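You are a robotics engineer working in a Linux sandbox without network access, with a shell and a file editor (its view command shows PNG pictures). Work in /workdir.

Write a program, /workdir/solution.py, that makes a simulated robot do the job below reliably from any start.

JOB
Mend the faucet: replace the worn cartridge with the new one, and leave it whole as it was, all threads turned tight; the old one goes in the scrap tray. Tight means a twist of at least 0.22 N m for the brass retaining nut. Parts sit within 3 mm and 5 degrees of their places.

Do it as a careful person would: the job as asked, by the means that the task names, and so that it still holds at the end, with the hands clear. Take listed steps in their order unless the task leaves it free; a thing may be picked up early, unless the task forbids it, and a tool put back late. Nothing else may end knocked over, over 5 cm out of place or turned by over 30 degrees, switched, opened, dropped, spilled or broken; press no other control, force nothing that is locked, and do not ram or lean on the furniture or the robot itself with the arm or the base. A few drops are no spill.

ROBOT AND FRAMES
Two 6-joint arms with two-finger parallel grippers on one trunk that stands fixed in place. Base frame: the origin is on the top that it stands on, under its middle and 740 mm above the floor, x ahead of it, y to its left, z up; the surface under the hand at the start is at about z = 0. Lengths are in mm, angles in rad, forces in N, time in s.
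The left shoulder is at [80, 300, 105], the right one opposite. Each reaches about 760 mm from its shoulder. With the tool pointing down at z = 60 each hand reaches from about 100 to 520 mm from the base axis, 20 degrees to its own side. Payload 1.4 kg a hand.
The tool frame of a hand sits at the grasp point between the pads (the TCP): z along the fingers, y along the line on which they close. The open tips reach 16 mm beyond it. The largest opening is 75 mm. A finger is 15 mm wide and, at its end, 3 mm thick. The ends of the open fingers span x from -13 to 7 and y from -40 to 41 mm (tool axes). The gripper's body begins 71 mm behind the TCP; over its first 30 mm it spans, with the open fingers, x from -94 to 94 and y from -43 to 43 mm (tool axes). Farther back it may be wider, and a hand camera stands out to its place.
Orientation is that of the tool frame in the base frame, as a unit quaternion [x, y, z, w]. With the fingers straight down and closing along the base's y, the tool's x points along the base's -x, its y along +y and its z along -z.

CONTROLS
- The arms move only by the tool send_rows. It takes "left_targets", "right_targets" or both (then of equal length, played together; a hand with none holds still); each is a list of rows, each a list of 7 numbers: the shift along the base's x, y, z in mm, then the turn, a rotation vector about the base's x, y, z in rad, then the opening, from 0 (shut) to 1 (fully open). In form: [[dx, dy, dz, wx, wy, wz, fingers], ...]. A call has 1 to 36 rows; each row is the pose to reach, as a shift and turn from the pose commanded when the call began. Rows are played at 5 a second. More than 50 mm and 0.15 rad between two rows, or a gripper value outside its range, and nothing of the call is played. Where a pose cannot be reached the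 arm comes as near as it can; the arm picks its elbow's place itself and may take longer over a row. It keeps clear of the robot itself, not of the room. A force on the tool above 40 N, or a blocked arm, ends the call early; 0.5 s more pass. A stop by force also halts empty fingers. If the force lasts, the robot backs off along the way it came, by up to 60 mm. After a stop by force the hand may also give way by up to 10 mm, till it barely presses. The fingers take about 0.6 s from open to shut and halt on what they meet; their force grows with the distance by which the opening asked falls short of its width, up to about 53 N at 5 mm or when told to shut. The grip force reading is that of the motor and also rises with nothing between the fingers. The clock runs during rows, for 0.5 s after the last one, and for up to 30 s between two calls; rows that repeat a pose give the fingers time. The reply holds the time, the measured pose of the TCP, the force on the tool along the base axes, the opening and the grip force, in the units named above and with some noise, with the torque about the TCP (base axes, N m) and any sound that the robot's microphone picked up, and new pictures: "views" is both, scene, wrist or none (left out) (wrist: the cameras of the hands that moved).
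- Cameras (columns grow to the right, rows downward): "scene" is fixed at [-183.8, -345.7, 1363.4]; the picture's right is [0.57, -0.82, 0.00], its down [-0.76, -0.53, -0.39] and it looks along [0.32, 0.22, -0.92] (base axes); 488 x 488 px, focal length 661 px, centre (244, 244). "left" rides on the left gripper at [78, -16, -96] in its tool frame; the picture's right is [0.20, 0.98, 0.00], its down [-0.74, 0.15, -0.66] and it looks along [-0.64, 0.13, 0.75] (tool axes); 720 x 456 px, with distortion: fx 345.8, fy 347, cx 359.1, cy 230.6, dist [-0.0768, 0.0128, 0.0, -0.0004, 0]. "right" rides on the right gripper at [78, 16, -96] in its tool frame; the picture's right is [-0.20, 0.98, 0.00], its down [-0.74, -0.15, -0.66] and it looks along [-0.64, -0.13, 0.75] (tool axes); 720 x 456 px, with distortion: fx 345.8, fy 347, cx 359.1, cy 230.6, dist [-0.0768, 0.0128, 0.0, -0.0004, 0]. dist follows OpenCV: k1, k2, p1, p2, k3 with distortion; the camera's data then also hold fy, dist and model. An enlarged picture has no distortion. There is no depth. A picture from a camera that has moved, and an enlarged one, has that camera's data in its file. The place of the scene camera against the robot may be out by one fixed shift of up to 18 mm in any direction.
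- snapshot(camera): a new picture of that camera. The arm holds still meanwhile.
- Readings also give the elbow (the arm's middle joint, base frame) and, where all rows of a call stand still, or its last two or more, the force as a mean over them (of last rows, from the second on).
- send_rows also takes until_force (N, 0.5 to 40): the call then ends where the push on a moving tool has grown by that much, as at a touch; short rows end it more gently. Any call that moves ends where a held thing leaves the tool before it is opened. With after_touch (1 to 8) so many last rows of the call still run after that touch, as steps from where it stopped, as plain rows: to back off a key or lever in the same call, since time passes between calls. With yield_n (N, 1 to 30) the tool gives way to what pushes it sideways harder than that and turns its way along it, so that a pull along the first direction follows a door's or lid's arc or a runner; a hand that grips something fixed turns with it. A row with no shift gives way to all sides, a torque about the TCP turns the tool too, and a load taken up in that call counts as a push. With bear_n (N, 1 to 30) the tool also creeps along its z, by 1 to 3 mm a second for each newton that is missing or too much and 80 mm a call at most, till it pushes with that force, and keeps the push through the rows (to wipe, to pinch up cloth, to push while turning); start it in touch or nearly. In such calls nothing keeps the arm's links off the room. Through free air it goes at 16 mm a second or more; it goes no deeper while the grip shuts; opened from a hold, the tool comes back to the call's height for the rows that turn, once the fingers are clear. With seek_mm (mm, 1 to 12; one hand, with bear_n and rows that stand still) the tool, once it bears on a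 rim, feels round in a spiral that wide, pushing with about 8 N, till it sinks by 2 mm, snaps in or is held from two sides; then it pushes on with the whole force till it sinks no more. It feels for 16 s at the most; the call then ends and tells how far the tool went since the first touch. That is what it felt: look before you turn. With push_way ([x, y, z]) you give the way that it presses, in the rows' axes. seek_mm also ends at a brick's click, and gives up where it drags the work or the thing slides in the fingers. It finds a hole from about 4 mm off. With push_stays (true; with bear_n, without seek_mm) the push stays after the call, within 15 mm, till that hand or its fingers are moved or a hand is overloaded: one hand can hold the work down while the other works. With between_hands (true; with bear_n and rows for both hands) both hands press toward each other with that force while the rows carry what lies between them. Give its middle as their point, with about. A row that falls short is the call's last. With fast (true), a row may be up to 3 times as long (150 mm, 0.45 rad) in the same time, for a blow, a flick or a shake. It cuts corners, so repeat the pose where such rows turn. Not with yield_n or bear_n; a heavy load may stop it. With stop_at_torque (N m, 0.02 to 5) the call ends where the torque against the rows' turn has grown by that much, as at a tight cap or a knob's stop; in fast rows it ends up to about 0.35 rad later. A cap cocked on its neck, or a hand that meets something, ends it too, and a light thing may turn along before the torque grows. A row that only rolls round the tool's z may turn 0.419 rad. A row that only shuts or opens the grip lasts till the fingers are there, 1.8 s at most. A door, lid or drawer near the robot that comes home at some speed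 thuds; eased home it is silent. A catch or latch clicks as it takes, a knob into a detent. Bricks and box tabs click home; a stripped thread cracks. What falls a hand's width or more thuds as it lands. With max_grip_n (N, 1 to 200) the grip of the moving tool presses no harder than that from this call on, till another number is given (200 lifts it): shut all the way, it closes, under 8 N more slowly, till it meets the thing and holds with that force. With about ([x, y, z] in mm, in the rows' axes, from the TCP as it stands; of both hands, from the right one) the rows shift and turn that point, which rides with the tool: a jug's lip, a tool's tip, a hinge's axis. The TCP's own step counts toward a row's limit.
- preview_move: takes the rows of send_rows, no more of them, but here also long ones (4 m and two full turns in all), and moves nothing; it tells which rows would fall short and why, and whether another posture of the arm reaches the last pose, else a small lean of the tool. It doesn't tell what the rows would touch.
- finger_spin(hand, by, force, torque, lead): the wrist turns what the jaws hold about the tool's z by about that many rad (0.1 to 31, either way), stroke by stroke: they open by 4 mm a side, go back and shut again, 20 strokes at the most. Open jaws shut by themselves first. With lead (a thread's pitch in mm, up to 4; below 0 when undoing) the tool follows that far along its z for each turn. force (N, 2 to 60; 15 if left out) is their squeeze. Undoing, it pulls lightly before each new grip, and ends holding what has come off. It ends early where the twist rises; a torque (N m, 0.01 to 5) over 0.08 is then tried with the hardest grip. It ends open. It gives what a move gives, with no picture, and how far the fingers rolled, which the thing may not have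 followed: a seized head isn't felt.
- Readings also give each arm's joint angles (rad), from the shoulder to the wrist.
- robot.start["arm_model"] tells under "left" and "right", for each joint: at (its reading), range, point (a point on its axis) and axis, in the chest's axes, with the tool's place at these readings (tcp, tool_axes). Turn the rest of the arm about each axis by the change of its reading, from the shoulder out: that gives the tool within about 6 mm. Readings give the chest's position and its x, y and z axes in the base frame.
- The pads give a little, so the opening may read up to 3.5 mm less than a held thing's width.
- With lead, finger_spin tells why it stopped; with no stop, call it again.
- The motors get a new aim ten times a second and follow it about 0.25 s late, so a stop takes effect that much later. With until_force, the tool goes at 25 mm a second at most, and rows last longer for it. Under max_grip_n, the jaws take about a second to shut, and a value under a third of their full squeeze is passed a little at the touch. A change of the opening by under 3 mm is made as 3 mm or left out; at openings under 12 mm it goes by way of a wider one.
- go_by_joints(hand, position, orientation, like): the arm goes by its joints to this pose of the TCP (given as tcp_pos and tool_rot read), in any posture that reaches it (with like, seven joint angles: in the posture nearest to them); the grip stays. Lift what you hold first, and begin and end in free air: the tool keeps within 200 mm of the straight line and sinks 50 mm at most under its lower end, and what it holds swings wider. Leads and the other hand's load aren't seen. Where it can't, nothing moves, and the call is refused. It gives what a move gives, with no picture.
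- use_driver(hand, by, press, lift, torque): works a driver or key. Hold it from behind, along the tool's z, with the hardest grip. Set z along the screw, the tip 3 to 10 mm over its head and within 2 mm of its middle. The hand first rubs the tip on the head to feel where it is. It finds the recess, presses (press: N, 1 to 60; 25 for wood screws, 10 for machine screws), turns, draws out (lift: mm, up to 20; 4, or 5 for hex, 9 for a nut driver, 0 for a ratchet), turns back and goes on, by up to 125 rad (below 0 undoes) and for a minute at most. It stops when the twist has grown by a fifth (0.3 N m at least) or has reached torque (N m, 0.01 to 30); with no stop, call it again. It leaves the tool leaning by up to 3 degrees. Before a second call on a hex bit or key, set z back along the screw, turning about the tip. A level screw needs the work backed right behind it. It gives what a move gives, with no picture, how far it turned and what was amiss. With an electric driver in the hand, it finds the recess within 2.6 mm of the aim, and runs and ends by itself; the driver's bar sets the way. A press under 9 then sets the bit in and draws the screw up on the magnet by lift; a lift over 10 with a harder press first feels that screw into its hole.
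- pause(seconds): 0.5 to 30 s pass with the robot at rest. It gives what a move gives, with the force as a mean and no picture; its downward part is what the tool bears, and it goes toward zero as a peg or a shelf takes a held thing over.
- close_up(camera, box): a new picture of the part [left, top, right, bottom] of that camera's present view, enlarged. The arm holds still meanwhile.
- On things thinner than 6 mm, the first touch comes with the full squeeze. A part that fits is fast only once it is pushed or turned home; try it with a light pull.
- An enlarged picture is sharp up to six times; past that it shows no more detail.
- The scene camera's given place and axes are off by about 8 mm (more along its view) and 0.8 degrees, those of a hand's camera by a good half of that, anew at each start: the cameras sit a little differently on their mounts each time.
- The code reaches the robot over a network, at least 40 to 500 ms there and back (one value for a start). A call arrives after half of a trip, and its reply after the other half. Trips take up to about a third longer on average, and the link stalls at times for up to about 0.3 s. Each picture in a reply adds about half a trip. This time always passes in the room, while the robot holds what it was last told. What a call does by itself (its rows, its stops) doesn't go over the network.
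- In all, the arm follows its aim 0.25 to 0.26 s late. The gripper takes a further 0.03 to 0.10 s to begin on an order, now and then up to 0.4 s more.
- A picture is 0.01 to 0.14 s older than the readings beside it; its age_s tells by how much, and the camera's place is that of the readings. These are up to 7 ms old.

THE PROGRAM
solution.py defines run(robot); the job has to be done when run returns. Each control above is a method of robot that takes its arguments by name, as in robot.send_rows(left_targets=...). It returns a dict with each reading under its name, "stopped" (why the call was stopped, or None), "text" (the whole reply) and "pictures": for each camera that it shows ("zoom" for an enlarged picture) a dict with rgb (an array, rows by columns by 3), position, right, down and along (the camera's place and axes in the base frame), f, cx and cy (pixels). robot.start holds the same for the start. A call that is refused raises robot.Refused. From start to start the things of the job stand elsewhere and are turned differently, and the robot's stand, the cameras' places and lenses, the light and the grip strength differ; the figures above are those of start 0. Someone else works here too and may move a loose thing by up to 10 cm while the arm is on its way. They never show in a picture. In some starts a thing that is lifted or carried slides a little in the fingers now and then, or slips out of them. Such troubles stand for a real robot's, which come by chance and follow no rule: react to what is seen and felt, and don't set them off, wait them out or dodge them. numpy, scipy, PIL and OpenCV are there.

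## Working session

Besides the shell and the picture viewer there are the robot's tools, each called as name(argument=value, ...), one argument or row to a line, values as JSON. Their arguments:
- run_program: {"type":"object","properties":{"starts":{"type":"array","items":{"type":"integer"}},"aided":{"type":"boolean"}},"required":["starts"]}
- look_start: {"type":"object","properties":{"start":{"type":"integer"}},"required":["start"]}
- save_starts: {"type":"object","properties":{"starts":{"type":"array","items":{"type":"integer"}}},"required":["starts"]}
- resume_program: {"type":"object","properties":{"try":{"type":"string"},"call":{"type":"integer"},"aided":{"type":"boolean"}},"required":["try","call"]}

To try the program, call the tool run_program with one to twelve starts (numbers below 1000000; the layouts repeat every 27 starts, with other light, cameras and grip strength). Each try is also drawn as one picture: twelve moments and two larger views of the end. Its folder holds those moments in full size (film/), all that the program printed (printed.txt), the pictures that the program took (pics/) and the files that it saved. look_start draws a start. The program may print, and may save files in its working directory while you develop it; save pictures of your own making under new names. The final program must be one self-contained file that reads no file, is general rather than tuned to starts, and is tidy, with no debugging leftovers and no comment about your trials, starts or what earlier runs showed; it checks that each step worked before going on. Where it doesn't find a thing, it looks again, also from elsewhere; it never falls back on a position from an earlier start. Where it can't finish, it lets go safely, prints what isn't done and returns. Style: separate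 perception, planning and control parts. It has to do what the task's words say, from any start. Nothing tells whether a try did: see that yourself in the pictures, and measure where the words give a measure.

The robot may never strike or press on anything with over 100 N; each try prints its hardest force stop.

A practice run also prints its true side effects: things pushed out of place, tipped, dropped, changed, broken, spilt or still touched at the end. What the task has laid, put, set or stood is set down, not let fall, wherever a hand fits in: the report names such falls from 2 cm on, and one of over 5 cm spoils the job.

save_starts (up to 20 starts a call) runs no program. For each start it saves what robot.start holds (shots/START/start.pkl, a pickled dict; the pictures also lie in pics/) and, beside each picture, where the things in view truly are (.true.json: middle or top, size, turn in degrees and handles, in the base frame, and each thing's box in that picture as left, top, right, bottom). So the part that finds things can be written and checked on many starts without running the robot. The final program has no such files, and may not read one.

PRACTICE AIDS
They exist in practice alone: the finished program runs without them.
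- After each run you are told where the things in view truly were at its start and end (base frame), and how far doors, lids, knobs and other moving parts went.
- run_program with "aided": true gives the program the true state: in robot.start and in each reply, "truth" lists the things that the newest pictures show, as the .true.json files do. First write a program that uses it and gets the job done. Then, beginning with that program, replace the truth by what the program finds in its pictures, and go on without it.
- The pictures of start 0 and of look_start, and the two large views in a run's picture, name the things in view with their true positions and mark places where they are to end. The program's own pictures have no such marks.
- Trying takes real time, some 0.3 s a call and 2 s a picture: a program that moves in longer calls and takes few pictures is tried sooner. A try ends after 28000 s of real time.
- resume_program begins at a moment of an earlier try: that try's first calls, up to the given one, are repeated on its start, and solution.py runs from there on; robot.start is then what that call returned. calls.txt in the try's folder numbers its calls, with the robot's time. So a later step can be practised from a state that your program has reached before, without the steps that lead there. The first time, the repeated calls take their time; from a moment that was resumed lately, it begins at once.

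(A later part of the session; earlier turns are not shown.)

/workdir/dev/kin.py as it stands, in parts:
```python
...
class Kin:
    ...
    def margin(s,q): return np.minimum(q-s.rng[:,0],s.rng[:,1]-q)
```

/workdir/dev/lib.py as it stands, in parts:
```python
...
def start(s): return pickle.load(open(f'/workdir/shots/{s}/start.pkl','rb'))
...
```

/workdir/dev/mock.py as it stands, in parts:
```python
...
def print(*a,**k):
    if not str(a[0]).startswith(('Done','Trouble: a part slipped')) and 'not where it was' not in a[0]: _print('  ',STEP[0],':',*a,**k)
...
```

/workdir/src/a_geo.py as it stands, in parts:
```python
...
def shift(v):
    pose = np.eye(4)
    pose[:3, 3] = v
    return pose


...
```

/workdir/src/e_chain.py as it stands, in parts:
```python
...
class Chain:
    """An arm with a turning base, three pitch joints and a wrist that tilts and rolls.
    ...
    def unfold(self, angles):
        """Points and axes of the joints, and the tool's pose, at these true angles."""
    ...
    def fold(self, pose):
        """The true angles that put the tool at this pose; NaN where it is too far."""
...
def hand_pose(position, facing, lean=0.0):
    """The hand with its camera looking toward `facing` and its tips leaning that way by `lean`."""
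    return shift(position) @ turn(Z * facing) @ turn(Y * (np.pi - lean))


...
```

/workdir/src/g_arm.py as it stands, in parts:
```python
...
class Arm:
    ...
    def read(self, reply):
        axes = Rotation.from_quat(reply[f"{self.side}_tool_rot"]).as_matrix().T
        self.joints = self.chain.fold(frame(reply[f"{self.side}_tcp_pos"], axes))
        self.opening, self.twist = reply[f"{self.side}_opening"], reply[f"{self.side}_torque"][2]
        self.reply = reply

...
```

```bash
cd /workdir && ls runs/042 | head -30 && ls runs/042/* | head -40 && grep -n "def are_alike" -A8 src/*.py && cat dev/dbg.py | head -120
```

```text
src/a_geo.py:101:def are_alike(a, b, angle=0.4):
src/a_geo.py-102-    return np.all(gaps_between(a, b) < (25, angle))
src/a_geo.py-103-
src/a_geo.py-104-
src/a_geo.py-105-def moved(pose, step):
src/a_geo.py-106-    """The pose after a shift and a turn about its own origin, both in base axes."""
src/a_geo.py-107-    return shift(step[:3]) @ turn(step[3:], place(pose)) @ pose
src/a_geo.py-108-
src/a_geo.py-109-


# ---- development logging -------------------------------------------------
import pickle, json, os, time, builtins, traceback
D = dict(n=0, t=0.0, truth=None, fits=[], calls=[], job=None)
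LOGF = open("log.txt", "w")
CFG = json.load(open("/workdir/dev/cfg.json"))
def fmt(v, n=1): return "[" + " ".join(f"{x:.{n}f}" for x in np.ravel(v)) + "]"
def print(*a): LOGF.write(f"{D['n']} t={D['t']:.0f} " + " ".join(map(str, a)) + "\n"); LOGF.flush()
def dfmt(a, b): return fmt(difference(a, b) * [1, 1, 1, 57.3, 57.3, 57.3])
class Spy:
    def __init__(s, r): s.r, s.start, s.Refused = r, r.start, r.Refused
    def __getattr__(s, name):
        def call(**k):
            r = getattr(s.r, name)(**k); D["n"] += 1; D["t"] = r.get("t", D["t"])
            if r.get("truth"): D["truth"] = r["truth"]
            for p in r.get("pictures", {}).values(): p["n"] = D["n"]
            odd = [l for l in r["text"].split("\n") if not l.startswith(("left_", "right_", "chest", "t:")) and "joints allow" not in l]
            if odd and name not in ("snapshot", "close_up") and "every row" not in r["text"]: print("    !", name, " | ".join(odd)[:300])
            D["calls"].append((D["n"], name, {a: b for a, b in r.items() if a not in ("pictures", "text")}))
            return r
        return call
def wrapm(cls, name, after):
    f = getattr(cls, name)
    def g(s, *a, **k):
        out = f(s, *a, **k); after(s, out, *a, **k); return out
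    setattr(cls, name, g)
wrapm(View, "__init__", lambda s, o, p: vars(s).update(n=p.get("n", 0), raw=p))
def sname(solids):
    return "+".join(n for n in ("FAUCET", "CARTRIDGE", "NUT", "DOME", "LEVER") if globals()[n][0] in solids)
def after_locate(s, out, solids, guesses, reach, depth, spread, others=(), tries=3):
    D["last"] = out
    D["fits"].append(dict(solids=sname(solids), guesses=guesses[:30], reach=reach, depth=depth, spread=spread, others=[(sname(a), b) for a, b in others],
                          views=[(v.n, v.pose) for v in s.views], tool=s.tool, opening=s.opening, out=out, truth=D["truth"], side=int(s.camera.chain.base[1] > 0)))
    if reach != 48 and tuple(spread[:3]) not in ((15, 15, 15), (8, 8, 8)):
        m = shift(Z * 130 if SLAB in solids else middle_of(solids))
        print("      fit", sname(solids), "r%d" % reach, "%.2f" % out[1], dfmt(out[0] @ m, guesses[len(guesses) // 2 if reach == 36 else 0] @ m))
wrapm(Sight, "locate", after_locate)
TN = {"lever": "faucet lever", "dome": "chrome dome", "nut": "brass retaining nut"}
def truth(part):
    T = {t["name"]: t for t in D["truth"] or []}; t = T.get(TN.get(part.name, part.name))
    return t and f"T {t['centre']} yaw {t['yaw']} tilt {t['tilt']} z {t['foot_top_z']}"
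wrapm(World, "see", lambda s, o, part, sight: print("    see", part.name, o, fmt(part.middle), "tilt %.0f" % (tilt_of(part.pose) / DEG), truth(part) or ""))
wrapm(World, "gauge", lambda s, o, part, sight: print("    gauge", part.name, "lift %.1f yaw %.1f" % (o[0], o[1] / DEG), truth(part) or ""))
wrapm(Arm, "settle", lambda s, o, pose: print("    settle", dfmt(s.pose, s.chain.within_reach(pose, s.pivot)), "sag", fmt(s.sag * 1e3)))
wrapm(Arm, "slide", lambda s, o, pose, step=6, push=0: print("    slide z=%.1f" % pose[2, 3], "push", push, dfmt(s.pose, s.chain.within_reach(pose, s.pivot)), "f", fmt(s.reply[s.side + "_ft_force"], 0)))
wrapm(Arm, "travel", lambda s, o, pose: print("    travel", s.side, fmt(place(pose), 0), dfmt(s.pose, s.chain.within_reach(pose, s.pivot))))
wrapm(Arm, "shut", lambda s, o, w, leeway=2.5: print("    shut", w, s.opening, s.reply[s.side + "_gripper_force"]))
wrapm(Arm, "reaches", lambda s, o, pose: o or print("    BARRED", s.side, fmt(place(pose), 0), fmt(pose[:3, 2], 2)))
wrapm(Arm, "roll", lambda s, o, a: print("    roll %.3f" % a, "twist", s.twist, "j6 %.3f" % s.joints[5]))
wrapm(Handler, "stroke", lambda s, o, part, *a, **k: print("    stroke", o, "lift %.1f" % part.lift, "twist", s.arm.twist, "open", s.arm.opening, dfmt(s.arm.pose, turning_pose(part, a[1]))))
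wrapm(Handler, "press_home", lambda s, o, part: print("    pressed f", fmt(s.arm.reply[s.arm.side + "_ft_force"], 0), "lift", fmt((inverse(s.world.faucet.pose) @ part.pose @ shift(Z * 140))[:3, 3] - Z * 140)))
wrapm(Handler, "meet_faucet", lambda s, o: print("  offsets", fmt(s.arm.chain.offsets / DEG), fmt(place(s.world.faucet.steady))))
def before(cls, name, text):
    f = getattr(cls, name)
    def g(s, *a, **k):
        print(" ", name, text(s, *a, **k)); return f(s, *a, **k)
    setattr(cls, name, g)
def lean_of(grip): return np.arccos(np.clip(-grip.tool[2, 2], -1, 1)) / DEG
before(Handler, "pick", lambda s, part, grip: f"{s.arm.side} {part.name} lean {lean_of(grip):.0f}{" ROUGH" * bool(grip.leeway > 3)} at {fmt(part.middle, 0)} tilt {tilt_of(part.pose) / DEG:.0f}")
before(Handler, "lift_off", lambda s, part: "take " + part.name)
before(Handler, "take_over", lambda s, part, giver: part.name)
before(Handler, "set_down", lambda s, part, goal: f"{part.name} {fmt(carry(goal, part.solids[0].middle), 0)}")
before(Handler, "line_up", lambda s, part, yaw, lift, tol, nudge: f"{part.name} {lift} nudge {fmt(nudge)}")
before(Handler, "search", lambda s, part: s.arm.side + " " + part.name)
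wrapm(World, "suspects", lambda s, o, part, *a: print("    suspects", *[fmt(p, 0) for p in o], truth(part) or ""))
wrapm(World, "identify", lambda s, o, part, sights, point: print("    identify", [g.pictures[0].n for g in sights], fmt(point, 0), "%.2f" % o[1], "" if o[0] is None else fmt(carry(o[0], middle_of(part.solids)), 0) + " tilt %.0f" % (tilt_of(o[0]) / DEG), truth(part) or ""))
wrapm(World, "novelty", lambda s, o, *a: print("    novelty %.2f" % o))
wrapm(Handler, "look_for_tray", lambda s, o: print("    tray", fmt(place(s.world.tray), 0), fmt(o, 0), [t["centre"] for t in D["truth"] or [] if "tray" in t["name"]]))
_play = Arm.play
def play(s, aims, stride=46, **k):
    job = D["job"]; part = next((p for p in job.world.parts if p.carrier is s), None)
    if D["drops"] and s.held_width and part and s.pose[2, 3] > 150 and part.middle[2] > 130 and not all(a.held_width for a in job.arms) and D["rng"].random() < CFG.get("chance", 0.1) \
            and not (job.world.is_on_faucet(part.bulk) and part.middle[2] < 175):
        D["drops"] -= 1; toss = D["rng"].random() < CFG.get("toss", 0) and not isinstance(part, Cartridge); drops, D["drops"] = D["drops"], 0
        if toss:
            spot = carry(free_places(job.world, s.chain, part, part.rest)[0], part.solids[0].middle) * (1, 1, 0); out = s.chain.outward(spot)
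            s.travel(hand_pose(s.chain.base + 290 * heading(out * 0.5) + 215 * Z, out * 0.5, D["rng"].uniform(75, 112) * DEG))
        else: _play(s, aims[:D["rng"].integers(1, len(aims) + 1)], stride, **k)
        D["drops"] = drops; print("  TESTDROP", part.name, "toss" * toss, fmt(place(s.pose), 0))
        s.held_width, s.fingers = 0.0, 1.0; _play(s, [s.aim] * 4); s.fingers = 0.0; _play(s, [s.aim])
        raise Dropped("a part was let slip")
    return _play(s, aims, stride, **k)
Arm.play = play
ARMF = ("aim", "aim_known", "sag", "fingers", "held_width", "pivot", "retired")
def dump_state(job, index):
    w = job.world
    if w.table.taken is None: return
    who = [w.faucet, w.table, *job.arms, None]
    if not os.path.exists("stations.pkl"):
        pickle.dump([[(g.pictures[0].raw, g.opening) for g in a.stations] for a in job.arms], open("stations.pkl", "wb"))
    S = dict(index=index, arms=[dict({k: getattr(a, k) for k in ARMF}, offsets=a.chain.offsets, cam={k: v for k, v in vars(a.camera).items() if k != "chain"}) for a in job.arms],
             faucet={k: v for k, v in vars(w.faucet).items() if k != "chains"}, taken=w.table.taken, tray=w.tray, parts=[(who.index(p.carrier), p.local) for p in w.parts],
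             start={k: v for k, v in D["start"].items() if k in ("arm_model", "chest position", "chest axes")})
    pickle.dump(S, open(f"state_{D['n']}.pkl", "wb"))
def load_state(robot, path):
    S = pickle.load(open(path, "rb")); stations = pickle.load(open(os.path.dirname(path) + "/stations.pkl", "rb"))
    robot.start = dict(pickle.load(open("/workdir/shots/0/start.pkl", "rb")), **S["start"]); D["start"] = robot.start
    job = Job(robot); w = job.world; reply = robot.r.start if "left_tcp_pos" in robot.r.start else robot.pause(seconds=0.5)
    for a, s, st in zip(job.arms, S["arms"], stations):
        a.chain.offsets = s.pop("offsets"); vars(a.camera).update(s.pop("cam")); vars(a).update(s); a.read(reply)
        a.stations = [Sight(a.camera, p, o) for p, o in st]
    vars(w.faucet).update(S["faucet"]); w.table.taken, w.tray = S["taken"], S["tray"]
    for p, (i, l) in zip(w.parts, S["parts"]): p.carrier, p.local = [w.faucet, w.table, *job.arms, None][i], l
    return job, S["index"]
_run, _Job = run, Job
def run(robot):
    global Job
    robot = Spy(robot); D["start"] = robot.start; t0 = time.time(); first = 0
    if "arm_model" in robot.start and robot.start.get("t", 0) < 1:
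        job = _Job(robot); pickle.dump({k: v for k, v in robot.start.items() if k != "pictures"}, open("start.pkl", "wb"))
    else:
        D["n"] = int(CFG["state"].split("_")[-1][:-4]); job, first = load_state(robot, CFG["state"])
    D["rng"] = np.random.default_rng(int(1e6 * abs(job.arms[0].joints.sum())) + CFG.get("seed", 0))
    D["drops"] = CFG.get("drops", 0) * (D["rng"].random() < CFG.get("share", 1))
    D["job"] = job; steps = job.steps()[first:CFG.get("last", 99)]; job.steps = lambda: list(steps); att = job.attempt; done = []
    def attempt(step):
        def logged():
            dump_state(job, first + len(done))
            try: return step()ls: cannot access 'runs/042': No such file or directory
ls: cannot access 'runs/042/*': No such file or directory
```

```bash
cd /workdir && cat dev/mock.py dev/mocks.sh
```

```text
import sys
exec(open('/workdir/dev/lib.py').read())
class Refused(Exception): pass
class Mock:
    Refused=Refused
    def __init__(s,n,seed=0):
        s.start=start(n);s.T=T=truth_of(n);s.F=F=T['F'];s.rng=rng=np.random.default_rng(n+seed*100);s.t=0;s.calls=0;s.pics=0;s.mingap=(1e9,'')
        s.c={h:Chain(s.start['arm_model'][h],shift([0,0,105])) for h in('left','right')}
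        s.cmd={h:tool_of(s.start,h) for h in s.c};s.q={h:s.c[h].fold(s.cmd[h]) for h in s.c};s.open={h:75. for h in s.c};s.held={h:None for h in s.c};s.tw=0
        s.mount={h:inverse(s.cmd[h])@View(s.start['pictures'][h]).given for h in s.c}
        c=T['new cartridge'];a=rng.uniform(0,6.28)
        C=shift(c['centre'])@turn(Z*a)@turn(Y*c['tilt']*DEG)@shift(-Z*116.5)
        s.P=dict(lever=F.copy(),dome=F.copy(),nut=F@turn(Z*rng.uniform(0,6)),worn=F.copy(),new=C);s.spin=rng.uniform(0,6.28)
        s.K=dict(lever=Lever,dome=Dome,nut=Nut,worn=Cartridge,new=Cartridge);s.turns=4.;s.snapped={'lever','dome','worn'}
        t=T['scrap tray'];s.tray=shift(np.array(t['centre'])*[1,1,0])@turn(Z*t['yaw']*DEG)
        s.seed=seed;s.first=C;s.n=n;s.rows=0;s.slips=sorted(rng.integers(5,420,3 if 0<seed<100 else int(seed>=200)));s.moves=list(rng.integers(3,12,1 if 0<seed<100 or seed>=200 else 0));s.events=[];s.far=0;s.armgap=999
    def land(s,n,near,far,fall):
        K=s.K[n];rng=s.rng
        for _ in range(300):
            xy=(near+rng.uniform(0,far)*heading(rng.uniform(0,6.3)))*(1,1,0);f=carry(inverse(s.F),xy);d=SLAB.distance(f+15*Z);far+=.5
            if np.hypot(*f[:2])<56 or abs(d)<20 and d>-14.9 or -20<max(abs(f[0]+70)-120,abs(f[1]-40)-90)<22 or xy[0]<110 or xy[0]>450 or abs(xy[1])>500 or min(np.linalg.norm(xy-c.base) for c in s.c.values())<130: continue
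            if any(np.linalg.norm((carry(s.P[m],s.K[m].solids[0].middle)-xy)[:2])<48 for m in s.P if m!=n): continue
            break
        FALLS=[y for x,y in K.falls[1:]];g=30*(d<0);i=rng.integers(0 if K is not Cartridge else 1,len(FALLS)+1) if fall else 0;a=rng.uniform(0,6.3)
        if i==0: s.P[n]=shift(xy+g*Z)@turn(Z*a)@K.rest
        else:
            L=K.solids[0];h=L.top-L.middle[2] if FALLS[i-1]==180 else L.radius
            s.P[n]=shift(xy+(g+h)*Z)@turn(Z*a)@turn(Y*FALLS[i-1]*DEG)@(np.eye(4) if K is Lever else turn(Z*rng.uniform(0,6)))@shift(-L.middle)
        if s.seed>=200:
            b=min((c.base for c in s.c.values()),key=lambda b:np.linalg.norm(b-near))
            for _ in range(300):
                xy=b+rng.uniform(115,145)*heading(rng.uniform(-1.2,1.2))
                if SLAB.distance(carry(inverse(s.F),xy+15*Z))>35 and all(np.linalg.norm((carry(s.P[m],s.K[m].solids[0].middle)-xy)[:2])>60 for m in s.P if m!=n): break
            s.P[n]=shift((xy-carry(s.P[n],K.solids[0].middle))*(1,1,0)-g*Z)@s.P[n];g=0
        if 200>s.seed>=100 and n=='lever' and not s.events:
            while 1:
                xy=np.array([rng.uniform(-40,110),rng.uniform(-150,150),0]);a=bearing(place(s.F)-xy)+rng.uniform(-.5,.5);i=2;g=0
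                s.P[n]=shift(xy+11.5*Z)@turn(Z*(a+np.pi/2))@turn(Y*np.pi)@shift(-155.5*Z)
                pts=carry(s.P[n],[[0,y,160] for y in(0,-40,-80)])
                if np.hypot(*pts.T[:2]).min()>60 and SLAB.distance(carry(inverse(s.F),pts)).min()>15: break
        s.snapped.discard(n);s.events.append(f"{n}{'' if i==0 else FALLS[i-1]}@{xy[0]:.0f},{xy[1]:.0f},{g}");G.append('<'+s.events[-1]+'>')
    def taken(s):
        if os.path.exists(f'dev/taken/{s.n}.npy'): return np.load(f'dev/taken/{s.n}.npy')
        m=np.zeros(GRID.shape[:2],bool)
        def rect(p,a,b): m[np.all(np.abs(carry(inverse(p),GRID)[...,:2])<(a/2+10,b/2+10),-1)]=True
        rect(s.tray,110,150);rect(s.F@shift([-70,40,0]),260,200);rect(s.first@shift(Z*116)*np.array([[0,0,0,1]]*4)+np.diag([1,1,1,0]),80,80)
        for k,a,b in(('spare part board',90,90),('leaflet',420,193)):
            if k in s.T: rect(shift(s.T[k]['centre'])@turn(Z*s.T[k]['yaw']*DEG),a,b)
        m|=(GRID[...,1]>490)|(GRID[...,1]<-550)|(GRID[...,0]<100)
        return m
    def reply(s,stopped=None,text=''):
        if stopped: s.cmd={h:s.tool(h) for h in s.c}
        r=dict(t=s.t,stopped=stopped,text=text,pictures={})
        for h,c in s.c.items():
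            p=c.unfold(s.q[h])[2];r[h+'_tcp_pos']=place(p);r[h+'_tool_rot']=Rotation.from_matrix(p[:3,:3]).as_quat();r[h+'_opening']=s.open[h];r[h+'_torque']=[0,0,s.tw];r[h+'_joint angles']=[0]*7;r[h+'_ft_force']=[0]*3;r[h+'_gripper_force']=0
        return r
    def tool(s,h): return s.c[h].unfold(s.q[h])[2]
    def go_by_joints(s,hand,position,orientation,like):
        s.cmd[hand]=frame(position,Rotation.from_quat(orientation).as_matrix().T);s.q[hand]=s.c[hand].fold(s.cmd[hand]);s.calls+=1;s.t+=1;return s.reply()
    def send_rows(s,views,fast=False,stop_at_torque=None,**k):
        (key,rows),=k.items();h=key.split('_')[0];c=s.c[h];o=s.cmd[h];s.calls+=1;s.t+=.9;text='';assert len(rows)<=36;prev=o
        for row in rows:
            s.t+=.2;s.cmd[h]=p=moved(o,np.array(row[:6]));d=difference(p,prev);prev=p
            assert np.linalg.norm(d[:3])<=50*(1+2*fast) and np.linalg.norm(d[3:])<=.15*(1+2*fast),d
            a=c.fold(p)+np.array([0,-1,-2.5,0,0,0])*1e-3;assert np.isfinite(a).all()
            old=s.tool(h);s.q[h]=np.clip(s.q[h],a-Arm.FRICTION-300*Arm.FRICTION_PER_MM,a+Arm.FRICTION+300*Arm.FRICTION_PER_MM);tool=s.tool(h);s.tw=0
            if row[6]>0 and s.held[h]:
                n=s.held[h][0];s.held[h]=None
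                if n=='nut' and s.turns<=0 and np.linalg.norm(place(inverse(s.F)@s.P[n]))<9: s.P[n]=raised(s.F@turn(Z*yaw_of(inverse(s.F)@s.P[n])),6)
            if row[6]>0: s.open[h]=row[6]*75
            elif not s.held[h]:
                s.open[h]=0;s.t+=.6
                for n in s.P:
                    x=carry(inverse(s.P[n])@tool,PAD);K=s.K[n]
                    top=(inverse(s.P[n])@tool)[2,2]<-.55
                    if n=='lever' and abs(x[0])<6 and -85<x[1]<-50 and abs(x[2]-162)<9: s.held[h]=(n,inverse(tool)@s.P[n]);s.open[h]=15;break
                    if np.hypot(*x[:2])<5 and (K.tips+2<x[2]<K.tips+12 if top else abs(x[2]-K.waist[0])<5):
                        s.held[h]=(n,inverse(tool)@s.P[n]);s.open[h]=K.width if top else K.waist[1]
                        if n=='nut' and top:
                            e=wrap(facing_of(inverse(s.P[n])@tool)-np.pi/6,np.pi/3)
                            if abs(e)>.2: print('   nut gripped off flats',e);s.open[h]=36
                        break
            if s.held[h] and np.linalg.norm(place(tool)-place(old))>3 and not(s.held[h][0]=='nut' and s.turns>0 and np.linalg.norm(place(inverse(s.F)@s.P['nut']))<9) and not all(s.held.values()):
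                s.rows+=1
                if 200>s.seed>=100 and s.held[h][0]=='lever' and not s.events: s.slips=[0]
                if s.slips and s.rows>=s.slips[0]:
                    s.slips.pop(0);n=s.held[h][0];s.held[h]=None;s.open[h]=0;s.land(n,place(tool),60,True);s.cmd[h]=tool
                    return s.reply('the held thing left the tool')
            if s.held[h]:
                n,g=s.held[h];K=s.K[n];new=tool@g;L=inverse(s.F)@new;L0=inverse(s.F)@s.P[n];dz=0;stop=False;da=wrap(yaw_of(L)-yaw_of(L0));cut=0
                on=np.hypot(*carry(L0,Z*125)[:2])<8 and L[2,3]<K.gates[0]-7 and tilt_of(L)<.5
                if on:
                    lift=carry(L,Z*125)[2]-125
                    if n=='nut':
                        if s.turns>0 or(lift<6.5 and da<-.05):
                            s.turns=max(s.turns-da/2/np.pi,0);dz=6-1.5*s.turns-lift if s.turns>0 else 0
                            if s.turns>4.0001: cut=(s.turns-4)*2*np.pi;s.turns=4.
                        else: dz=max(6-lift,0)
                    else:
                        if n=='new':
                            s.spin+=da
                            if n not in s.snapped and abs(wrap(s.spin))<6*DEG and lift<3: s.snapped.add(n)
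                            if n in s.snapped and wrap(s.spin)>4*DEG: cut=4*DEG-wrap(s.spin);s.spin=4*DEG
                        elif lift<-20 and n not in s.snapped: s.snapped.add(n);text='heard: snap'
                        if lift>6: s.snapped.discard(n)
                        dz=max((0 if n in s.snapped else K.landing)-lift,0)
                else:
                    low=min(carry(new,[[0,0,-K.rest[2,3]],[0,0,110] if K is Cartridge else [0,0,150]])[:,2]-[0 if tilt_of(new)<.5 else 17,17 if K is Cartridge else -99]) if n!='lever' else carry(new,[0,-18,144])[2]
                    if tilt_of(new)>.5 and K is not Cartridge: low=carry(new,K.solids[0].middle)[2]-10
                    dz=max((4 if np.linalg.norm(place(new)[:2]-place(s.tray)[:2])<80 else 0)-low,0)
                if dz or cut:
                    if on: tool=s.F@raised(turn(Z*(yaw_of(L)+cut)),lift+dz)@inverse(g) if np.isfinite(c.fold(s.F@raised(turn(Z*(yaw_of(L)+cut)),lift+dz)@inverse(g))).all() else tool
                    else: tool=raised(tool,dz)
                    s.q[h]=c.fold(tool);s.tw=8*cut
                s.P[n]=tool@g
                if stop_at_torque and abs(s.tw)>stop_at_torque: s.cmd[h]=tool;return s.reply('the torque grew')
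            obs=[([NOZZLE]+FAUCET,s.F),([POLE],HOME)]+[(s.K[n].solids,s.P[n]) for n in s.P]
            g=clearance(s.tool(h),obs)
            B=[carry(s.tool(k),HAND_BALLS[:,:3]) for k in s.c];s.far=max(s.far,round((B[1][:,0]+HAND_BALLS[:,3]).max()) if s.calls>20 and s.tool('right')[1,3]<-330 else 0)
            s.armgap=min(s.armgap,round((np.linalg.norm(B[0][:,None]-B[1],axis=2)-HAND_BALLS[:,3]-HAND_BALLS[:,3:]).min()))
            if g<s.mingap[0]: s.mingap=(round(g,1),len(G),h[0],min((clearance(s.tool(h),[o]),k) for k,o in zip(['table','faucet','pole',*s.P],[([],HOME),*obs]))[1],s.held[h] and s.held[h][0],place(s.tool(h)).round())
        return s.reply(text=text)
    def preview_move(s,**k):
        (key,rows),=k.items();h=key.split('_')[0];s.calls+=1;s.t+=.3;rows=np.array(rows)
        if len(rows)>36 or len(rows)<1: G.append(f'ROWS{len(rows)}');raise Refused()
        assert np.linalg.norm(np.diff(np.r_[[np.zeros(3)],rows[:,3:6]],axis=0),axis=1).max()<1,rows
        g=min(clearance(raised(moved(s.cmd[h],row[:6]),0),[([PEDESTAL],shift(c.base)) for c in s.c.values()]) for row in rows)
        no=g<(15 if abs(moved(s.cmd[h],rows[-1][:6])[2,2])>.95 else 0)
        if no: G.append('BAR')
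        return dict(text='would meet' if no else 'every row is in reach')
    def snapshot(s,camera):
        s.pics+=1;s.t+=.6;p=s.tool(camera)@s.mount[camera];d=dict(s.start['pictures'][camera]);d.update(position=place(p),right=p[:3,0],down=p[:3,1],along=p[:3,2]);return dict(pictures={camera:d})
    def close_up(s,camera,box): return dict(pictures=dict(zoom=s.snapshot(camera)['pictures'][camera]))
STEP=['']
def fake_locate(self,solids,guesses,reach,depth,spread,others=(),tries=3):
    if SLAB in solids: return M.F,.8
    g=guesses[0];mid=middle_of(solids)
    d,n=min((np.linalg.norm(carry(M.P[n],mid)-carry(g,mid)),n) for n in M.P if M.K[n].solids is solids)
    if d>reach+depth+8 or M.P[n][:3,2]@g[:3,2]<.8: return g,.1
    p=M.P[n]
    if n=='nut': e=yaw_of(inverse(p)@g);p=p@turn(Z*(e-wrap(e,np.pi/3)))
    elif n!='lever': p=p@turn(Z*yaw_of(inverse(p)@g))
    return p,.8
Sight.locate=fake_locate;HandCamera.calibrate=lambda *a:None
find_faucet=lambda sights,solids:(M.F,.8,sights[4]);find_tray=lambda sights:M.tray;clutter=lambda s:M.taken();coloured_cells=lambda g,c:np.linalg.norm((GRID-place(M.P['new']@shift(Z*100)))[...,:2],axis=2)<20
def key(part): return part.name.split()[0]
def suspects(self,part,sight,earlier):
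    p=carry(M.P[key(part)],part.solids[0].middle);v=sight.views[0];u=v.project(p)
    return [p] if v.shows(u,25) and sight.open_pixels()[int(u[1]),int(u[0])] else []
World.suspects=suspects
def identify(self,part,sight,point):
    p=M.P[key(part)]
    if np.linalg.norm(part.bulk_at(p)-point)>40: return None,0.
    if part.name in('lever','nut'): return p,.8
    return max((p@turn(Z*a) for a in np.arange(0,6.28,.03)),key=lambda q:-q[2,0]),.8
World.identify=identify
_vp=viewpoints
def viewpoints(w,c,e,p,st,r):
    o=_vp(w,c,e,p,st,r)
    if not o or gaps_between(*o)[1]<.2: G.append(f'VP{p.round()}{o and gaps_between(*o)[1]:.1f}' if o else f'NOVP{p.round()}')
    return o
_pick=Handler.pick
def pick(self,part,grip):
    M.picks=getattr(M,'picks',0)+1
    if M.moves and M.picks>=M.moves[0] and part.middle[2]<70: M.moves.pop();M.land(key(part),part.middle,100,False)
    return _pick(self,part,grip)
Handler.pick=pick
_att=Job.attempt
def att(self,step):
    STEP[0]=[n for n,_ in self.steps()][att.i];att.i+=1;return _att(self,step)
Job.attempt=att
_print=print
def print(*a,**k):
    if not str(a[0]).startswith(('Done','Trouble: a part slipped')) and 'not where it was' not in a[0]: _print('  ',STEP[0],':',*a,**k)
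_grasp=Handler.grasp
def grasp(self,part,grip,**k):
    G.append(f"{self.arm.side[0]}{part.name[0]}{round(np.arccos(np.clip(-grip.tool[2,2],-1,1))/DEG)}"+('H' if k else ''));return _grasp(self,part,grip,**k)
Handler.grasp=grasp
_sd=Handler.set_down
def sd(self,part,goal):
    p=carry(goal,part.solids[0].middle);G.append(f"({p[0]:.0f},{p[1]:.0f})");return _sd(self,part,goal)
Handler.set_down=sd
if __name__=='__main__':
  for n in map(int,sys.argv[2:]):
    M=Mock(n,int(sys.argv[1]));att.i=0;G=[];t=time.time();run(M)
    ok=M.turns>3.9 and len(M.snapped)==3 and np.linalg.norm((carry(M.P['worn'],Z*100)-place(M.tray))[:2])<80
    _print(n,'OK' if ok else 'FAIL','%.0fs'%(time.time()-t),'t=%.0f'%M.t,float(M.mingap[0]),M.far,M.armgap,' '.join(G),*([M.mingap[1:],G[M.mingap[1]-2:M.mingap[1]+1]] if M.mingap[0]<-5 else []),flush=True)
cd /workdir;export OMP_NUM_THREADS=1 OPENBLAS_NUM_THREADS=1;(python3 dev/mock.py $1 $(seq 0 13) > /tmp/m1.txt 2>&1 &  python3 dev/mock.py $1 $(seq 14 26) > /tmp/m2.txt 2>&1; wait); cat /tmp/m1.txt /tmp/m2.txt | uniq | cut -c1-${2:-200}
```

```bash
cd /workdir && ls runs | tail -20; ls runs/ | wc -l; ls -d runs/042* ; nproc; free -g | head -2; df -h /workdir | tail -1; sed -n 120,160p dev/dbg.py
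```

```text
037_start108
037_start109
037_start110
037_start111
038_start0
039_start0
040_start0
041_start101
042_start55
042_start57
042_start60
042_start62
042_start64
042_start66
042_start68
042_start70
042_start72
042_start74
042_start76
042_start78
145
runs/042_start55
runs/042_start57
runs/042_start60
runs/042_start62
runs/042_start64
runs/042_start66
runs/042_start68
runs/042_start70
runs/042_start72
runs/042_start74
runs/042_start76
runs/042_start78
2
               total        used        free      shared  buff/cache   available
Mem:               3           0           3           0           0           3
/dev/vda        252G  3.2G   78G   4% /
            try: return step()
            except Trouble: raise
            except Exception: print("BUG", traceback.format_exc()); raise
        att(logged); done.append(1)
    job.attempt = attempt; Job = lambda robot: job
    try: _run(robot)
    except Exception: print(traceback.format_exc())
    if len(done) < len(steps):
        with suppress(Exception):
            robot.snapshot(camera="scene"); robot.close_up(camera="scene", box=[150, 150, 488, 488])
    pickle.dump({k: D[k] for k in ("fits", "calls")}, open("log.pkl", "wb"))
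    L = open("log.txt").read()
    builtins.print(f"{len(done)}/{len(steps)} troubles {L.count('Trouble:')} tests {L.count('TESTDROP')} bugs {L.count('BUG')} t={D['t']:.0f} real {time.time() - t0:.0f}")
```

```bash
cd /workdir && grep -n -v "fit \|settle\|stroke\|shut\|roll" runs/042_start66/log.txt | grep -n -B12 -A50 "out of reach" | cut -c1-330 | head -130
```

```text
208-350:392 t=649     see nut True [238.5 -42.3 155.0] tilt 0 T [229.0, -45.0, 151.0] yaw 33.0 tilt 0 z [140.0, 163.0]
209-351:393 t=652     slide z=144.2 push 0 [1.1 -0.3 1.6 -0.4 -0.1 -0.0] f [2 -4 3]
210-352:396 t=659     travel left [271 415 215] [-0.2 -1.0 1.9 0.2 -0.6 0.2]
211-353:399 t=664     travel right [239 -41 196] [-0.8 4.3 0.3 0.7 0.3 0.1]
212-356:401 t=664     gauge nut lift 6.2 yaw 44.9 T [229.0, -44.0, 128.0] yaw 33.0 tilt 0 z [117.0, 139.0]
213-358:404 t=667     see nut True [239.3 -42.1 131.5] tilt 0 T [229.0, -44.0, 128.0] yaw 33.0 tilt 0 z [117.0, 139.0]
214-377:448 t=789     ! send_rows stopped in row 4 (right hand): the torque grew by the amount asked; the commanded pose is now the measured one
215-386:457 t=795     gauge nut lift 0.1 yaw 44.2 T [229.0, -44.0, 122.0] yaw 33.0 tilt 0 z [111.0, 133.0]
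216-387:457 t=795 Done: screw the nut on tight.
217-388:458 t=795     ! preview_move right hand would fall short: row 12, 13 (row 12: the arm would meet the robot's body; short by 10.0 mm and 0.0 rad; no clear posture reaches the last pose from here; it does with the tool turned by [-0.262, -0.017, 0.017] rad about the base axes)
218-389:458 t=795     BARRED right [176 -316 9] [-0.07 0.21 -0.98]
219-390:459 t=795   pick right dome lean 15 at [175 -314 2] tilt 9
220:391:462 t=808     ! send_rows right hand out of reach, approached as far as the arm can: row 32 (row 32: the arm would meet the robot's body; short by 26.0 mm and 0.017 rad)
221:392:462 t=808 Trouble: a pose is out of reach.
222-393:463 t=808     ! preview_move right hand would fall short: row 20, 21, 22 (row 20: the arm would meet the robot's body; short by 6.0 mm and 0.0 rad; no clear posture reaches the last pose from here; it does with the tool turned by [-0.192, 0.175, 0.052] rad about the base axes)
223-394:463 t=808     BARRED right [176 -316 9] [-0.07 0.21 -0.98]
224-395:464 t=808     ! preview_move right hand would fall short: row 16, 17 (row 16: the arm would meet the robot's body; short by 17.0 mm and 0.0 rad; another posture of the arm reaches the last pose)
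225-396:464 t=808     BARRED right [176 -310 8] [-0.13 -0.38 -0.92]
226-397:465 t=808   pick right dome lean 28 at [175 -314 2] tilt 9
227-398:468 t=819     travel right [179 -316 59] [1.4 -1.2 1.4 0.3 -0.1 0.2]
228-400:470 t=819     see dome True [170.6 -305.5 13.3] tilt 9 T [170.0, -303.0, 14.0] yaw 175.0 tilt 0 z [0.0, 28.0]
229-403:473 t=822     see dome True [172.6 -302.8 13.9] tilt 0 T [170.0, -303.0, 14.0] yaw 175.0 tilt 0 z [0.0, 28.0]
230:404:474 t=824     ! send_rows right hand out of reach, approached as far as the arm can: row 4 (row 4: the arm would meet the robot's body; short by 4.0 mm and 0.14 rad)
231:405:474 t=824 Trouble: a pose is out of reach.
232-406:474 t=824   search right dome
233:407:475 t=826     ! send_rows right hand out of reach, approached as far as the arm can: row 2 (row 2: the arm would meet the robot's body; short by 34.0 mm and 0.0 rad)
234:408:475 t=826 Trouble: a pose is out of reach.
235-409:475 t=826   search right dome
236:410:476 t=827     ! send_rows right hand out of reach, approached as far as the arm can: row 2 (row 2: the arm would meet the robot's body; short by 31.0 mm and 0.0 rad)
237:411:476 t=827 Trouble: a pose is out of reach.
238-412:476 t=827   search right dome
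239:413:477 t=828     ! send_rows right hand out of reach, approached as far as the arm can: row 2 (row 2: the arm would meet the robot's body; short by 33.0 mm and 0.0 rad)
240:414:477 t=828 Trouble: a pose is out of reach.
241-415:477 t=828   search right dome
242:416:478 t=829     ! send_rows right hand out of reach, approached as far as the arm can: row 2 (row 2: the arm would meet the robot's body; short by 29.0 mm and 0.0 rad)
243:417:478 t=829 Trouble: a pose is out of reach.
244-418:478 t=829   search right dome
245:419:479 t=830     ! send_rows right hand out of reach, approached as far as the arm can: row 2 (row 2: the arm would meet the robot's body; short by 28.0 mm and 0.0 rad)
246:420:479 t=830 Trouble: a pose is out of reach.
247-421:479 t=830   search right dome
248:422:480 t=831     ! send_rows right hand out of reach, approached as far as the arm can: row 2 (row 2: the arm would meet the robot's body; short by 34.0 mm and 0.0 rad)
249:423:480 t=831 Trouble: a pose is out of reach.
250-424:480 t=831   search right dome
251-425:483 t=836     travel right [304 -304 229] [-0.3 -2.9 -0.3 -0.1 0.0 -0.4]
252-426:484 t=836     suspects [170 -309 18] [170 -275 18] [197 -332 18] T [166.0, -308.0, 14.0] yaw 172.0 tilt 0 z [0.0, 28.0]
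253-427:487 t=839     travel right [186 -89 226] [-2.4 2.6 0.6 0.3 1.1 0.1]
254-428:490 t=843     travel right [244 -461 226] [-1.9 3.0 -0.4 -1.1 0.3 0.3]
255-429:492 t=843     identify [488, 491] [170 -309 18] 0.60 [178 -305 12] tilt 1 T [166.0, -308.0, 14.0] yaw 172.0 tilt 0 z [0.0, 28.0]
256-430:492 t=843     novelty 0.10
257-431:493 t=843     ! preview_move right hand would fall short: row 18, 19 (row 18: the arm would meet the robot's body; short by 16.0 mm and 0.0 rad; no clear posture reaches the last pose from here; it does with the tool turned by [-0.209, -0.14, 0.052] rad about the base axes)
258-432:493 t=843     BARRED right [178 -302 19] [-0.06 -0.24 -0.97]
259-433:494 t=843   pick right dome lean 28 at [178 -305 12] tilt 1
260-434:495 t=862     travel right [182 -305 69] [-0.6 0.0 1.7 0.2 -0.0 0.1]
261-436:497 t=862     see dome True [169.3 -307.8 16.7] tilt 1 T [166.0, -308.0, 14.0] yaw 172.0 tilt 0 z [0.0, 28.0]
262-438:500 t=865     see dome True [169.4 -308.2 15.9] tilt 0 T [166.0, -308.0, 14.0] yaw 172.0 tilt 0 z [0.0, 28.0]
263-440:501 t=867   lift_off take dome
264-441:502 t=870     slide z=66.7 push 0 [2.5 0.1 -0.5 0.0 -0.5 0.1] f [0 -0 -1]
265-442:502 t=870   set_down dome [276 -428 14]
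266-443:503 t=876     travel right [280 -427 56] [-0.8 -0.2 -0.5 0.4 -0.1 -0.0]
267-445:505 t=876     see dome True [275.5 -427.3 54.0] tilt 5 T [273.0, -427.0, 46.0] yaw -173.0 tilt 1 z [32.0, 61.0]
268-446:506 t=878     slide z=19.3 push 0 [-1.1 0.8 4.6 0.3 -0.1 -0.0] f [-3 -1 2]
269-447:509 t=882     slide z=74.0 push 0 [-0.4 0.1 1.3 -0.1 -0.2 0.0] f [3 -1 0]
270-449:511 t=882     see dome True [273.9 -427.8 17.4] tilt 1 T [273.0, -426.0, 14.0] yaw -174.0 tilt 0 z [0.0, 28.0]
271-450:512 t=882   pick right dome lean 8 at [274 -428 17] tilt 1
272-451:513 t=888     travel right [274 -429 73] [-0.4 -0.7 0.1 0.3 -0.1 0.1]
273-454:515 t=888     see dome True [276.0 -428.9 13.4] tilt 1 T [273.0, -426.0, 14.0] yaw -174.0 tilt 0 z [0.0, 28.0]
274-457:518 t=891     see dome True [276.7 -428.2 13.1] tilt 1 T [273.0, -426.0, 14.0] yaw -174.0 tilt 0 z [0.0, 28.0]
275-461:521 t=900   lift_off take dome
276-462:522 t=903     slide z=64.0 push 0 [0.6 -0.7 -0.9 -0.1 -0.1 -0.0] f [1 -0 -2]
277-463:523 t=908     travel right [238 -41 193] [-0.9 -1.3 -1.7 -0.3 0.3 -0.1]
278-464:523 t=908   line_up dome 48 nudge [0.0 -0.0 0.0]
279-467:525 t=908     see dome True [237.0 -42.9 183.7] tilt 4 T [228.0, -46.0, 184.0] yaw 100.0 tilt 4 z [168.0, 201.0]
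280-471:528 t=912     see dome True [239.3 -42.7 176.5] tilt 2 T [230.0, -45.0, 177.0] yaw 100.0 tilt 2 z [162.0, 192.0]
281-472:529 t=915     slide z=157.3 push 0 [0.4 1.2 -1.1 -0.4 0.1 0.1] f [1 -1 1]
282-473:529 t=915   line_up dome 22 nudge [0.0 -0.0 0.0]
283-476:531 t=915     see dome True [239.0 -40.1 149.1] tilt 0 T [231.0, -43.0, 150.0] yaw 100.0 tilt 1 z [136.0, 164.0]
284-480:534 t=919     see dome True [238.1 -39.5 149.2] tilt 0 T [229.0, -42.0, 150.0] yaw 101.0 tilt 1 z [136.0, 164.0]
285-484:537 t=923     see dome True [238.7 -39.7 150.8] tilt 1 T [229.0, -42.0, 151.0] yaw 100.0 tilt 1 z [137.0, 166.0]
286-488:540 t=926     see dome True [238.5 -40.9 152.2] tilt 0 T [229.0, -44.0, 153.0] yaw 100.0 tilt 0 z [138.0, 167.0]
287-489:541 t=929     slide z=135.5 push 0 [0.4 -0.3 1.1 -0.2 0.0 -0.1] f [1 3 1]
288-490:543 t=932     ! send_rows heard: snap
289-491:543 t=932     pressed f [-2 -2 19] lift [0.3 0.9 -1.8]
290-492:546 t=936     slide z=165.1 push 0 [0.6 0.4 0.4 -0.1 0.0 -0.0] f [-1 -2 -2]
291-495:548 t=936     gauge dome lift 0.1 yaw 0.0 T [229.0, -44.0, 129.0] yaw 100.0 tilt 0 z [115.0, 143.0]
292-496:548 t=936 Done: put the dome on.
293-497:549 t=936   pick right lever lean 12 at [301 -329 21] tilt 10
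294-498:550 t=940     travel right [299 -329 71] [0.7 -0.1 -1.1 0.0 0.1 0.2]
295-500:552 t=940     see lever True [301.0 -329.5 21.2] tilt 10 T [267.0, -311.0, 9.0] yaw -121.0 tilt 10 z [-12.0, 29.0]
296-502:555 t=943     see lever True [301.5 -328.8 21.1] tilt 10 T [267.0, -311.0, 9.0] yaw -121.0 tilt 10 z [-12.0, 29.0]
297-505:557 t=948   lift_off take lever
298-506:558 t=951     slide z=65.7 push 0 [-1.0 -0.1 -0.7 -0.0 0.5 -0.0] f [1 0 -4]
299-507:559 t=955     travel right [238 -43 191] [-1.6 0.6 -1.1 -0.3 0.2 -0.2]
```

```bash
cd /workdir && cat dev/lib.py | head -30; cat dev/t88.py 2>/dev/null | head -40; cat > /tmp/g.py <<'E'
exec(open('/workdir/dev/lib.py').read())
s=start(0);c=Chain(s['arm_model']['right'],shift([0,0,105]))
import timeit
for lean in (0,-0.3,-0.6,-0.94,0.5):
  for f in (0,):
    t=hand_pose([330,-300,20],f,lean)
    print(lean, c.margin(t).round(2), c.unfold(c.fold(t))[0][2:].round().tolist())
t=hand_pose([330,-300,20],0,0)
print(timeit.timeit(lambda:c.unfold(c.fold(t)),number=200)/200, timeit.timeit(lambda:c.fold(t),number=200)/200)
E
python3 /tmp/g.py
```

```text
import glob,json,pickle,time,os
for _f in sorted(glob.glob('/workdir/src/[a-h]_*.py')): exec(compile(open(_f).read(),_f,'exec'))
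from PIL import Image
np.set_printoptions(precision=2,suppress=True,linewidth=200)
def picture(path):
    d=json.load(open(path.replace('.png','.json')));d['rgb']=np.array(Image.open(path).convert('RGB'));return d
def load(path,fix=np.eye(4)):
    v=View(picture(path));v.pose=fix@v.given;return v
def save(im,path='/workdir/v.png'): cv2.imwrite(path,im[...,::-1])
def overlay(view,bodies,others=(),k=1,gamma=.7,crop=None):
    im=cv2.resize((255*(view.rgb/255.)**gamma).astype(np.uint8),None,fx=k,fy=k,interpolation=cv2.INTER_CUBIC)
    cols=[(0,255,0),(255,0,255),(0,255,255),(255,255,0)]
    for i,(s,p) in enumerate(bodies):
        m=carry_marks(p,visible_marks(s,p,view.eye,[b for j,b in enumerate(bodies) if j!=i]+list(others)))
        for u in view.project(m[:,:3]):
            if view.shows(u): cv2.circle(im,tuple((((u+.5)*k-.5)*16).round().astype(int)),12,cols[i%4],-1,cv2.LINE_AA,4)
    return im
def tile(ims,cols,scale=1):
    h=max(i.shape[0] for i in ims);w=max(i.shape[1] for i in ims)
    ims=[cv2.copyMakeBorder(i,0,h-i.shape[0],0,w-i.shape[1],0) for i in ims];ims+=[ims[0]*0]*(-len(ims)%cols)
    im=np.vstack([np.hstack(ims[i:i+cols]) for i in range(0,len(ims),cols)])
    return im if scale==1 else cv2.resize(im,None,fx=scale,fy=scale,interpolation=cv2.INTER_AREA)
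def start(s): return pickle.load(open(f'/workdir/shots/{s}/start.pkl','rb'))
def tool_of(r,h):
    T=shift(r[h+'_tcp_pos']);T[:3,:3]=Rotation.from_quat(r[h+'_tool_rot']).as_matrix();return T
def truth_of(s):
    T={}
    for c in('scene','left','right'):
        for t in json.load(open(f'/workdir/shots/{s%27}/pics/000_{c}.true.json'))['things']: T.setdefault(t['name'],t)
    f=T['old kitchen faucet'];a=np.radians(f['yaw']);T['F']=shift(np.array(f['centre'])*[1,1,0])@turn(Z*a)@shift([72.5,-40,0])
exec(open('/workdir/dev/off.py').read())
for run,calls in (('042_start64',[274]),('042_start78',[237,238])):
    L=pickle.load(open(f'runs/{run}/log.pkl','rb'))
    for call in calls:
        job=load_job(run,call);w=job.world;a=job.arms[0]
        r=[c[2] for c in L['calls'] if c[0]==call][0]
        if 'right_tool_rot' not in r: continue
        a.read(r);P=a.chain.unfold(a.joints+a.chain.offsets)[0]
        print(run,call,place(a.pose),a.pose[:3,2],place(w.faucet.pose),[(p.name,p.lift.round()) for p in w.parts if p.carrier is w.faucet])
        pts=np.array([P[2]*.25+P[3]*.75,P[3],(P[3]+P[4])/2,P[4],P[5]]);print(pts)
        for solids,pose in [(FAUCET,w.faucet.pose),(CARTRIDGE,w.faucet.pose)]: print(np.min([s.distance(carry(inverse(pose),pts)) for s in solids],0))
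        print('hand',clearance(a.pose,[(FAUCET+CARTRIDGE,w.faucet.pose)]))
0 0.62 [[143.0, -300.0, 361.0], [374.0, -300.0, 260.0], [414.0, -300.0, 186.0], [374.0, -300.0, 151.0]]
-0.3 0.3 [[211.0, -300.0, 334.0], [443.0, -300.0, 237.0], [459.0, -300.0, 154.0], [411.0, -300.0, 132.0]]
-0.6 -0.0 [[269.0, -300.0, 290.0], [502.0, -300.0, 193.0], [493.0, -300.0, 110.0], [440.0, -300.0, 103.0]]
-0.94 -0.35 [[317.0, -300.0, 222.0], [550.0, -300.0, 126.0], [514.0, -300.0, 51.0], [462.0, -300.0, 62.0]]
0.5 0.58 [[27.0, -300.0, 364.0], [253.0, -300.0, 252.0], [324.0, -300.0, 206.0], [306.0, -300.0, 156.0]]
0.0001299181900003532 4.084949999992205e-05
```

```bash
cd /workdir && ls runs/042_start78 runs/042_start64 | head -60; cat runs/042_start78/printed.txt; cat runs/042_start64/printed.txt; sed -n 60,123p src/a_geo.py
```

```text
runs/042_start64:
calls.txt
film.png
log.pkl
log.txt
printed.txt
solution.py
start.pkl
state_108.pkl
state_144.pkl
state_175.pkl
state_197.pkl
state_218.pkl
state_287.pkl
state_297.pkl
state_323.pkl
state_385.pkl
state_397.pkl
state_491.pkl
state_506.pkl
state_633.pkl
state_65.pkl
state_666.pkl
stations.pkl

runs/042_start78:
calls.txt
film.png
log.pkl
log.txt
printed.txt
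solution.py
start.pkl
state_116.pkl
state_180.pkl
state_200.pkl
state_268.pkl
state_324.pkl
state_405.pkl
state_434.pkl
state_461.pkl
state_65.pkl
state_75.pkl
state_96.pkl
stations.pkl
10/10 troubles 1 tests 1 bugs 0 t=775 real 2940
10/10 troubles 5 tests 0 bugs 0 t=1306 real 4426

def turn_between(a, b):
    """The rotation vector of the shortest turn from direction a to direction b."""
    axis = np.cross(unit(a), unit(b))
    return unit(axis) * np.arctan2(np.linalg.norm(axis), unit(a) @ unit(b))


def rotation_vector(pose):
    return Rotation.from_matrix(pose[:3, :3]).as_rotvec()


def inverse(pose):
    return np.linalg.inv(pose)


def carry(pose, points):
    return np.asarray(points, float) @ pose[:3, :3].T + pose[:3, 3]


def place(pose):
    return pose[:3, 3]


def yaw_of(pose):
    return np.arctan2(pose[1, 0] - pose[0, 1], pose[0, 0] + pose[1, 1])


def tilt_of(pose):
    return np.arccos(np.clip(pose[2, 2], -1, 1))


def difference(a, b):
    """Shift and rotation vector, in base axes, that lead from pose b to pose a."""
    return np.r_[place(a) - place(b), rotation_vector(a @ inverse(b))]


def gaps_between(a, b):
    """The distance and the angle between two poses."""
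    return np.linalg.norm(difference(a, b).reshape(2, 3), axis=1)


def are_alike(a, b, angle=0.4):
    return np.all(gaps_between(a, b) < (25, angle))


def moved(pose, step):
    """The pose after a shift and a turn about its own origin, both in base axes."""
    return shift(step[:3]) @ turn(step[3:], place(pose)) @ pose


def blend(a, b, share):
    return moved(a, difference(b, a) * share)


def raised(pose, lift):
    return shift(Z * lift) @ pose


def turns_of(pose, angles):
    return [turn(Z * angle, place(pose)) @ pose for angle in angles]


class Trouble(Exception):
    """A step did not work out."""
```

```bash
cd /workdir && cat > /tmp/g.py <<'E'
exec(open('/workdir/dev/lib.py').read())
s=start(0);c=Chain(s['arm_model']['right'],shift([0,0,105]))
print(s['arm_model']['right'])
t=hand_pose([330,-300,20],0,0)
P,A,T=c.unfold(c.fold(t));print(P,A,T,t,sep='\n')
E
python3 /tmp/g.py; python3 dev/t88.py
```

```text
{'at': [0.0089, 0.45483, 0.0, 1.28404, 1.42367, 1.56032, 0.01169], 'range': [[-2.58309, 3.01942], [-1.53589, 2.05949], [0.0, 0.0], [0.03491, 3.05433], [-1.53589, 1.53589], [0.03491, 3.10669], [-2.05949, 2.05949]], 'point': [[60.0, -300.0, -40.9], [80.0, -299.8, 0.0], [80.0, -299.8, 0.0], [196.0, -298.8, 237.2], [447.5, -296.5, 255.4], [485.5, -296.2, 180.6], [445.3, -296.2, 146.1]], 'axis': [[0.0, 0.0, 1.0], [-0.0089, 1.0, 0.0], [0.0, 0.0, 0.0], [-0.0089, 1.0, 0.0], [-0.0089, 1.0, 0.0], [-0.9997, -0.0089, 0.0208], [-0.0208, 0.0103, -0.9997]], 'slides': [False, False, False, False, False, False, False], 'tcp': [398.5, -294.7, 16.1], 'tool_axes': [[-0.9998, 0.0027, 0.0209], [0.0029, 0.9999, 0.0103], [-0.0208, 0.0103, -0.9997]]}
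[[  60.   -300.     64.1 ]
 [  80.   -299.98  105.  ]
 [ 143.01 -300.02  361.42]
 [ 374.01 -299.98  260.28]
 [ 413.56 -300.02  186.28]
 [ 374.08 -300.03  150.96]]
[[ 0.  0.  1.]
 [ 0.  1.  0.]
 [ 0.  1.  0.]
 [ 0.  1. -0.]
 [-1.  0.  0.]
 [ 0. -0. -1.]]
[[  -1.    0.   -0.  330.]
 [   0.    1.    0. -300.]
 [   0.    0.   -1.   20.]
 [   0.    0.    0.    1.]]
[[  -1.    0.    0.  330.]
 [   0.    1.    0. -300.]
 [  -0.    0.   -1.   20.]
 [   0.    0.    0.    1.]]
042_start64 274 [ 144.5  -201.6    47.98] [-0.45  0.01 -0.89] [ 292.92 -151.2     0.25] [('nut', np.float64(0.0)), ('worn cartridge', np.float64(0.0))]
[[ 237.31 -213.82  274.9 ]
 [ 286.53 -189.88  243.59]
 [ 289.02 -188.73  201.75]
 [ 291.5  -187.57  159.91]
 [ 243.08 -202.94  144.72]]
[153.41 122.    80.15  38.3   40.26]
[119.51  88.1   46.25  25.7   54.01]
hand 2.555197214704677
042_start78 237 [375.41 -73.13  64.3 ] [-0.2   0.78 -0.59] [ 179.12 -162.96   -0.16] []
[[ 367.21 -237.88  234.35]
 [ 419.82 -227.21  201.27]
 [ 436.92 -223.75  163.15]
 [ 454.02 -220.29  125.02]
 [ 408.43 -200.5   106.48]]
[172.38 170.41 132.25 143.78  98.62]
[186.13 232.56 248.12 263.9  215.35]
hand 29.812634782927525
042_start78 238 [375.82 -73.92  64.6 ] [-0.19  0.78 -0.59] [ 179.12 -162.96   -0.16] []
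[[ 367.43 -238.52  234.75]
 [ 420.14 -227.95  201.79]
 [ 437.21 -224.53  163.65]
 [ 454.29 -221.12  125.51]
 [ 408.72 -201.26  106.97]]
[172.83 170.92 132.75 144.02  98.9 ]
[186.58 233.06 248.59 264.33 215.77]
hand 30.24122058513835
```

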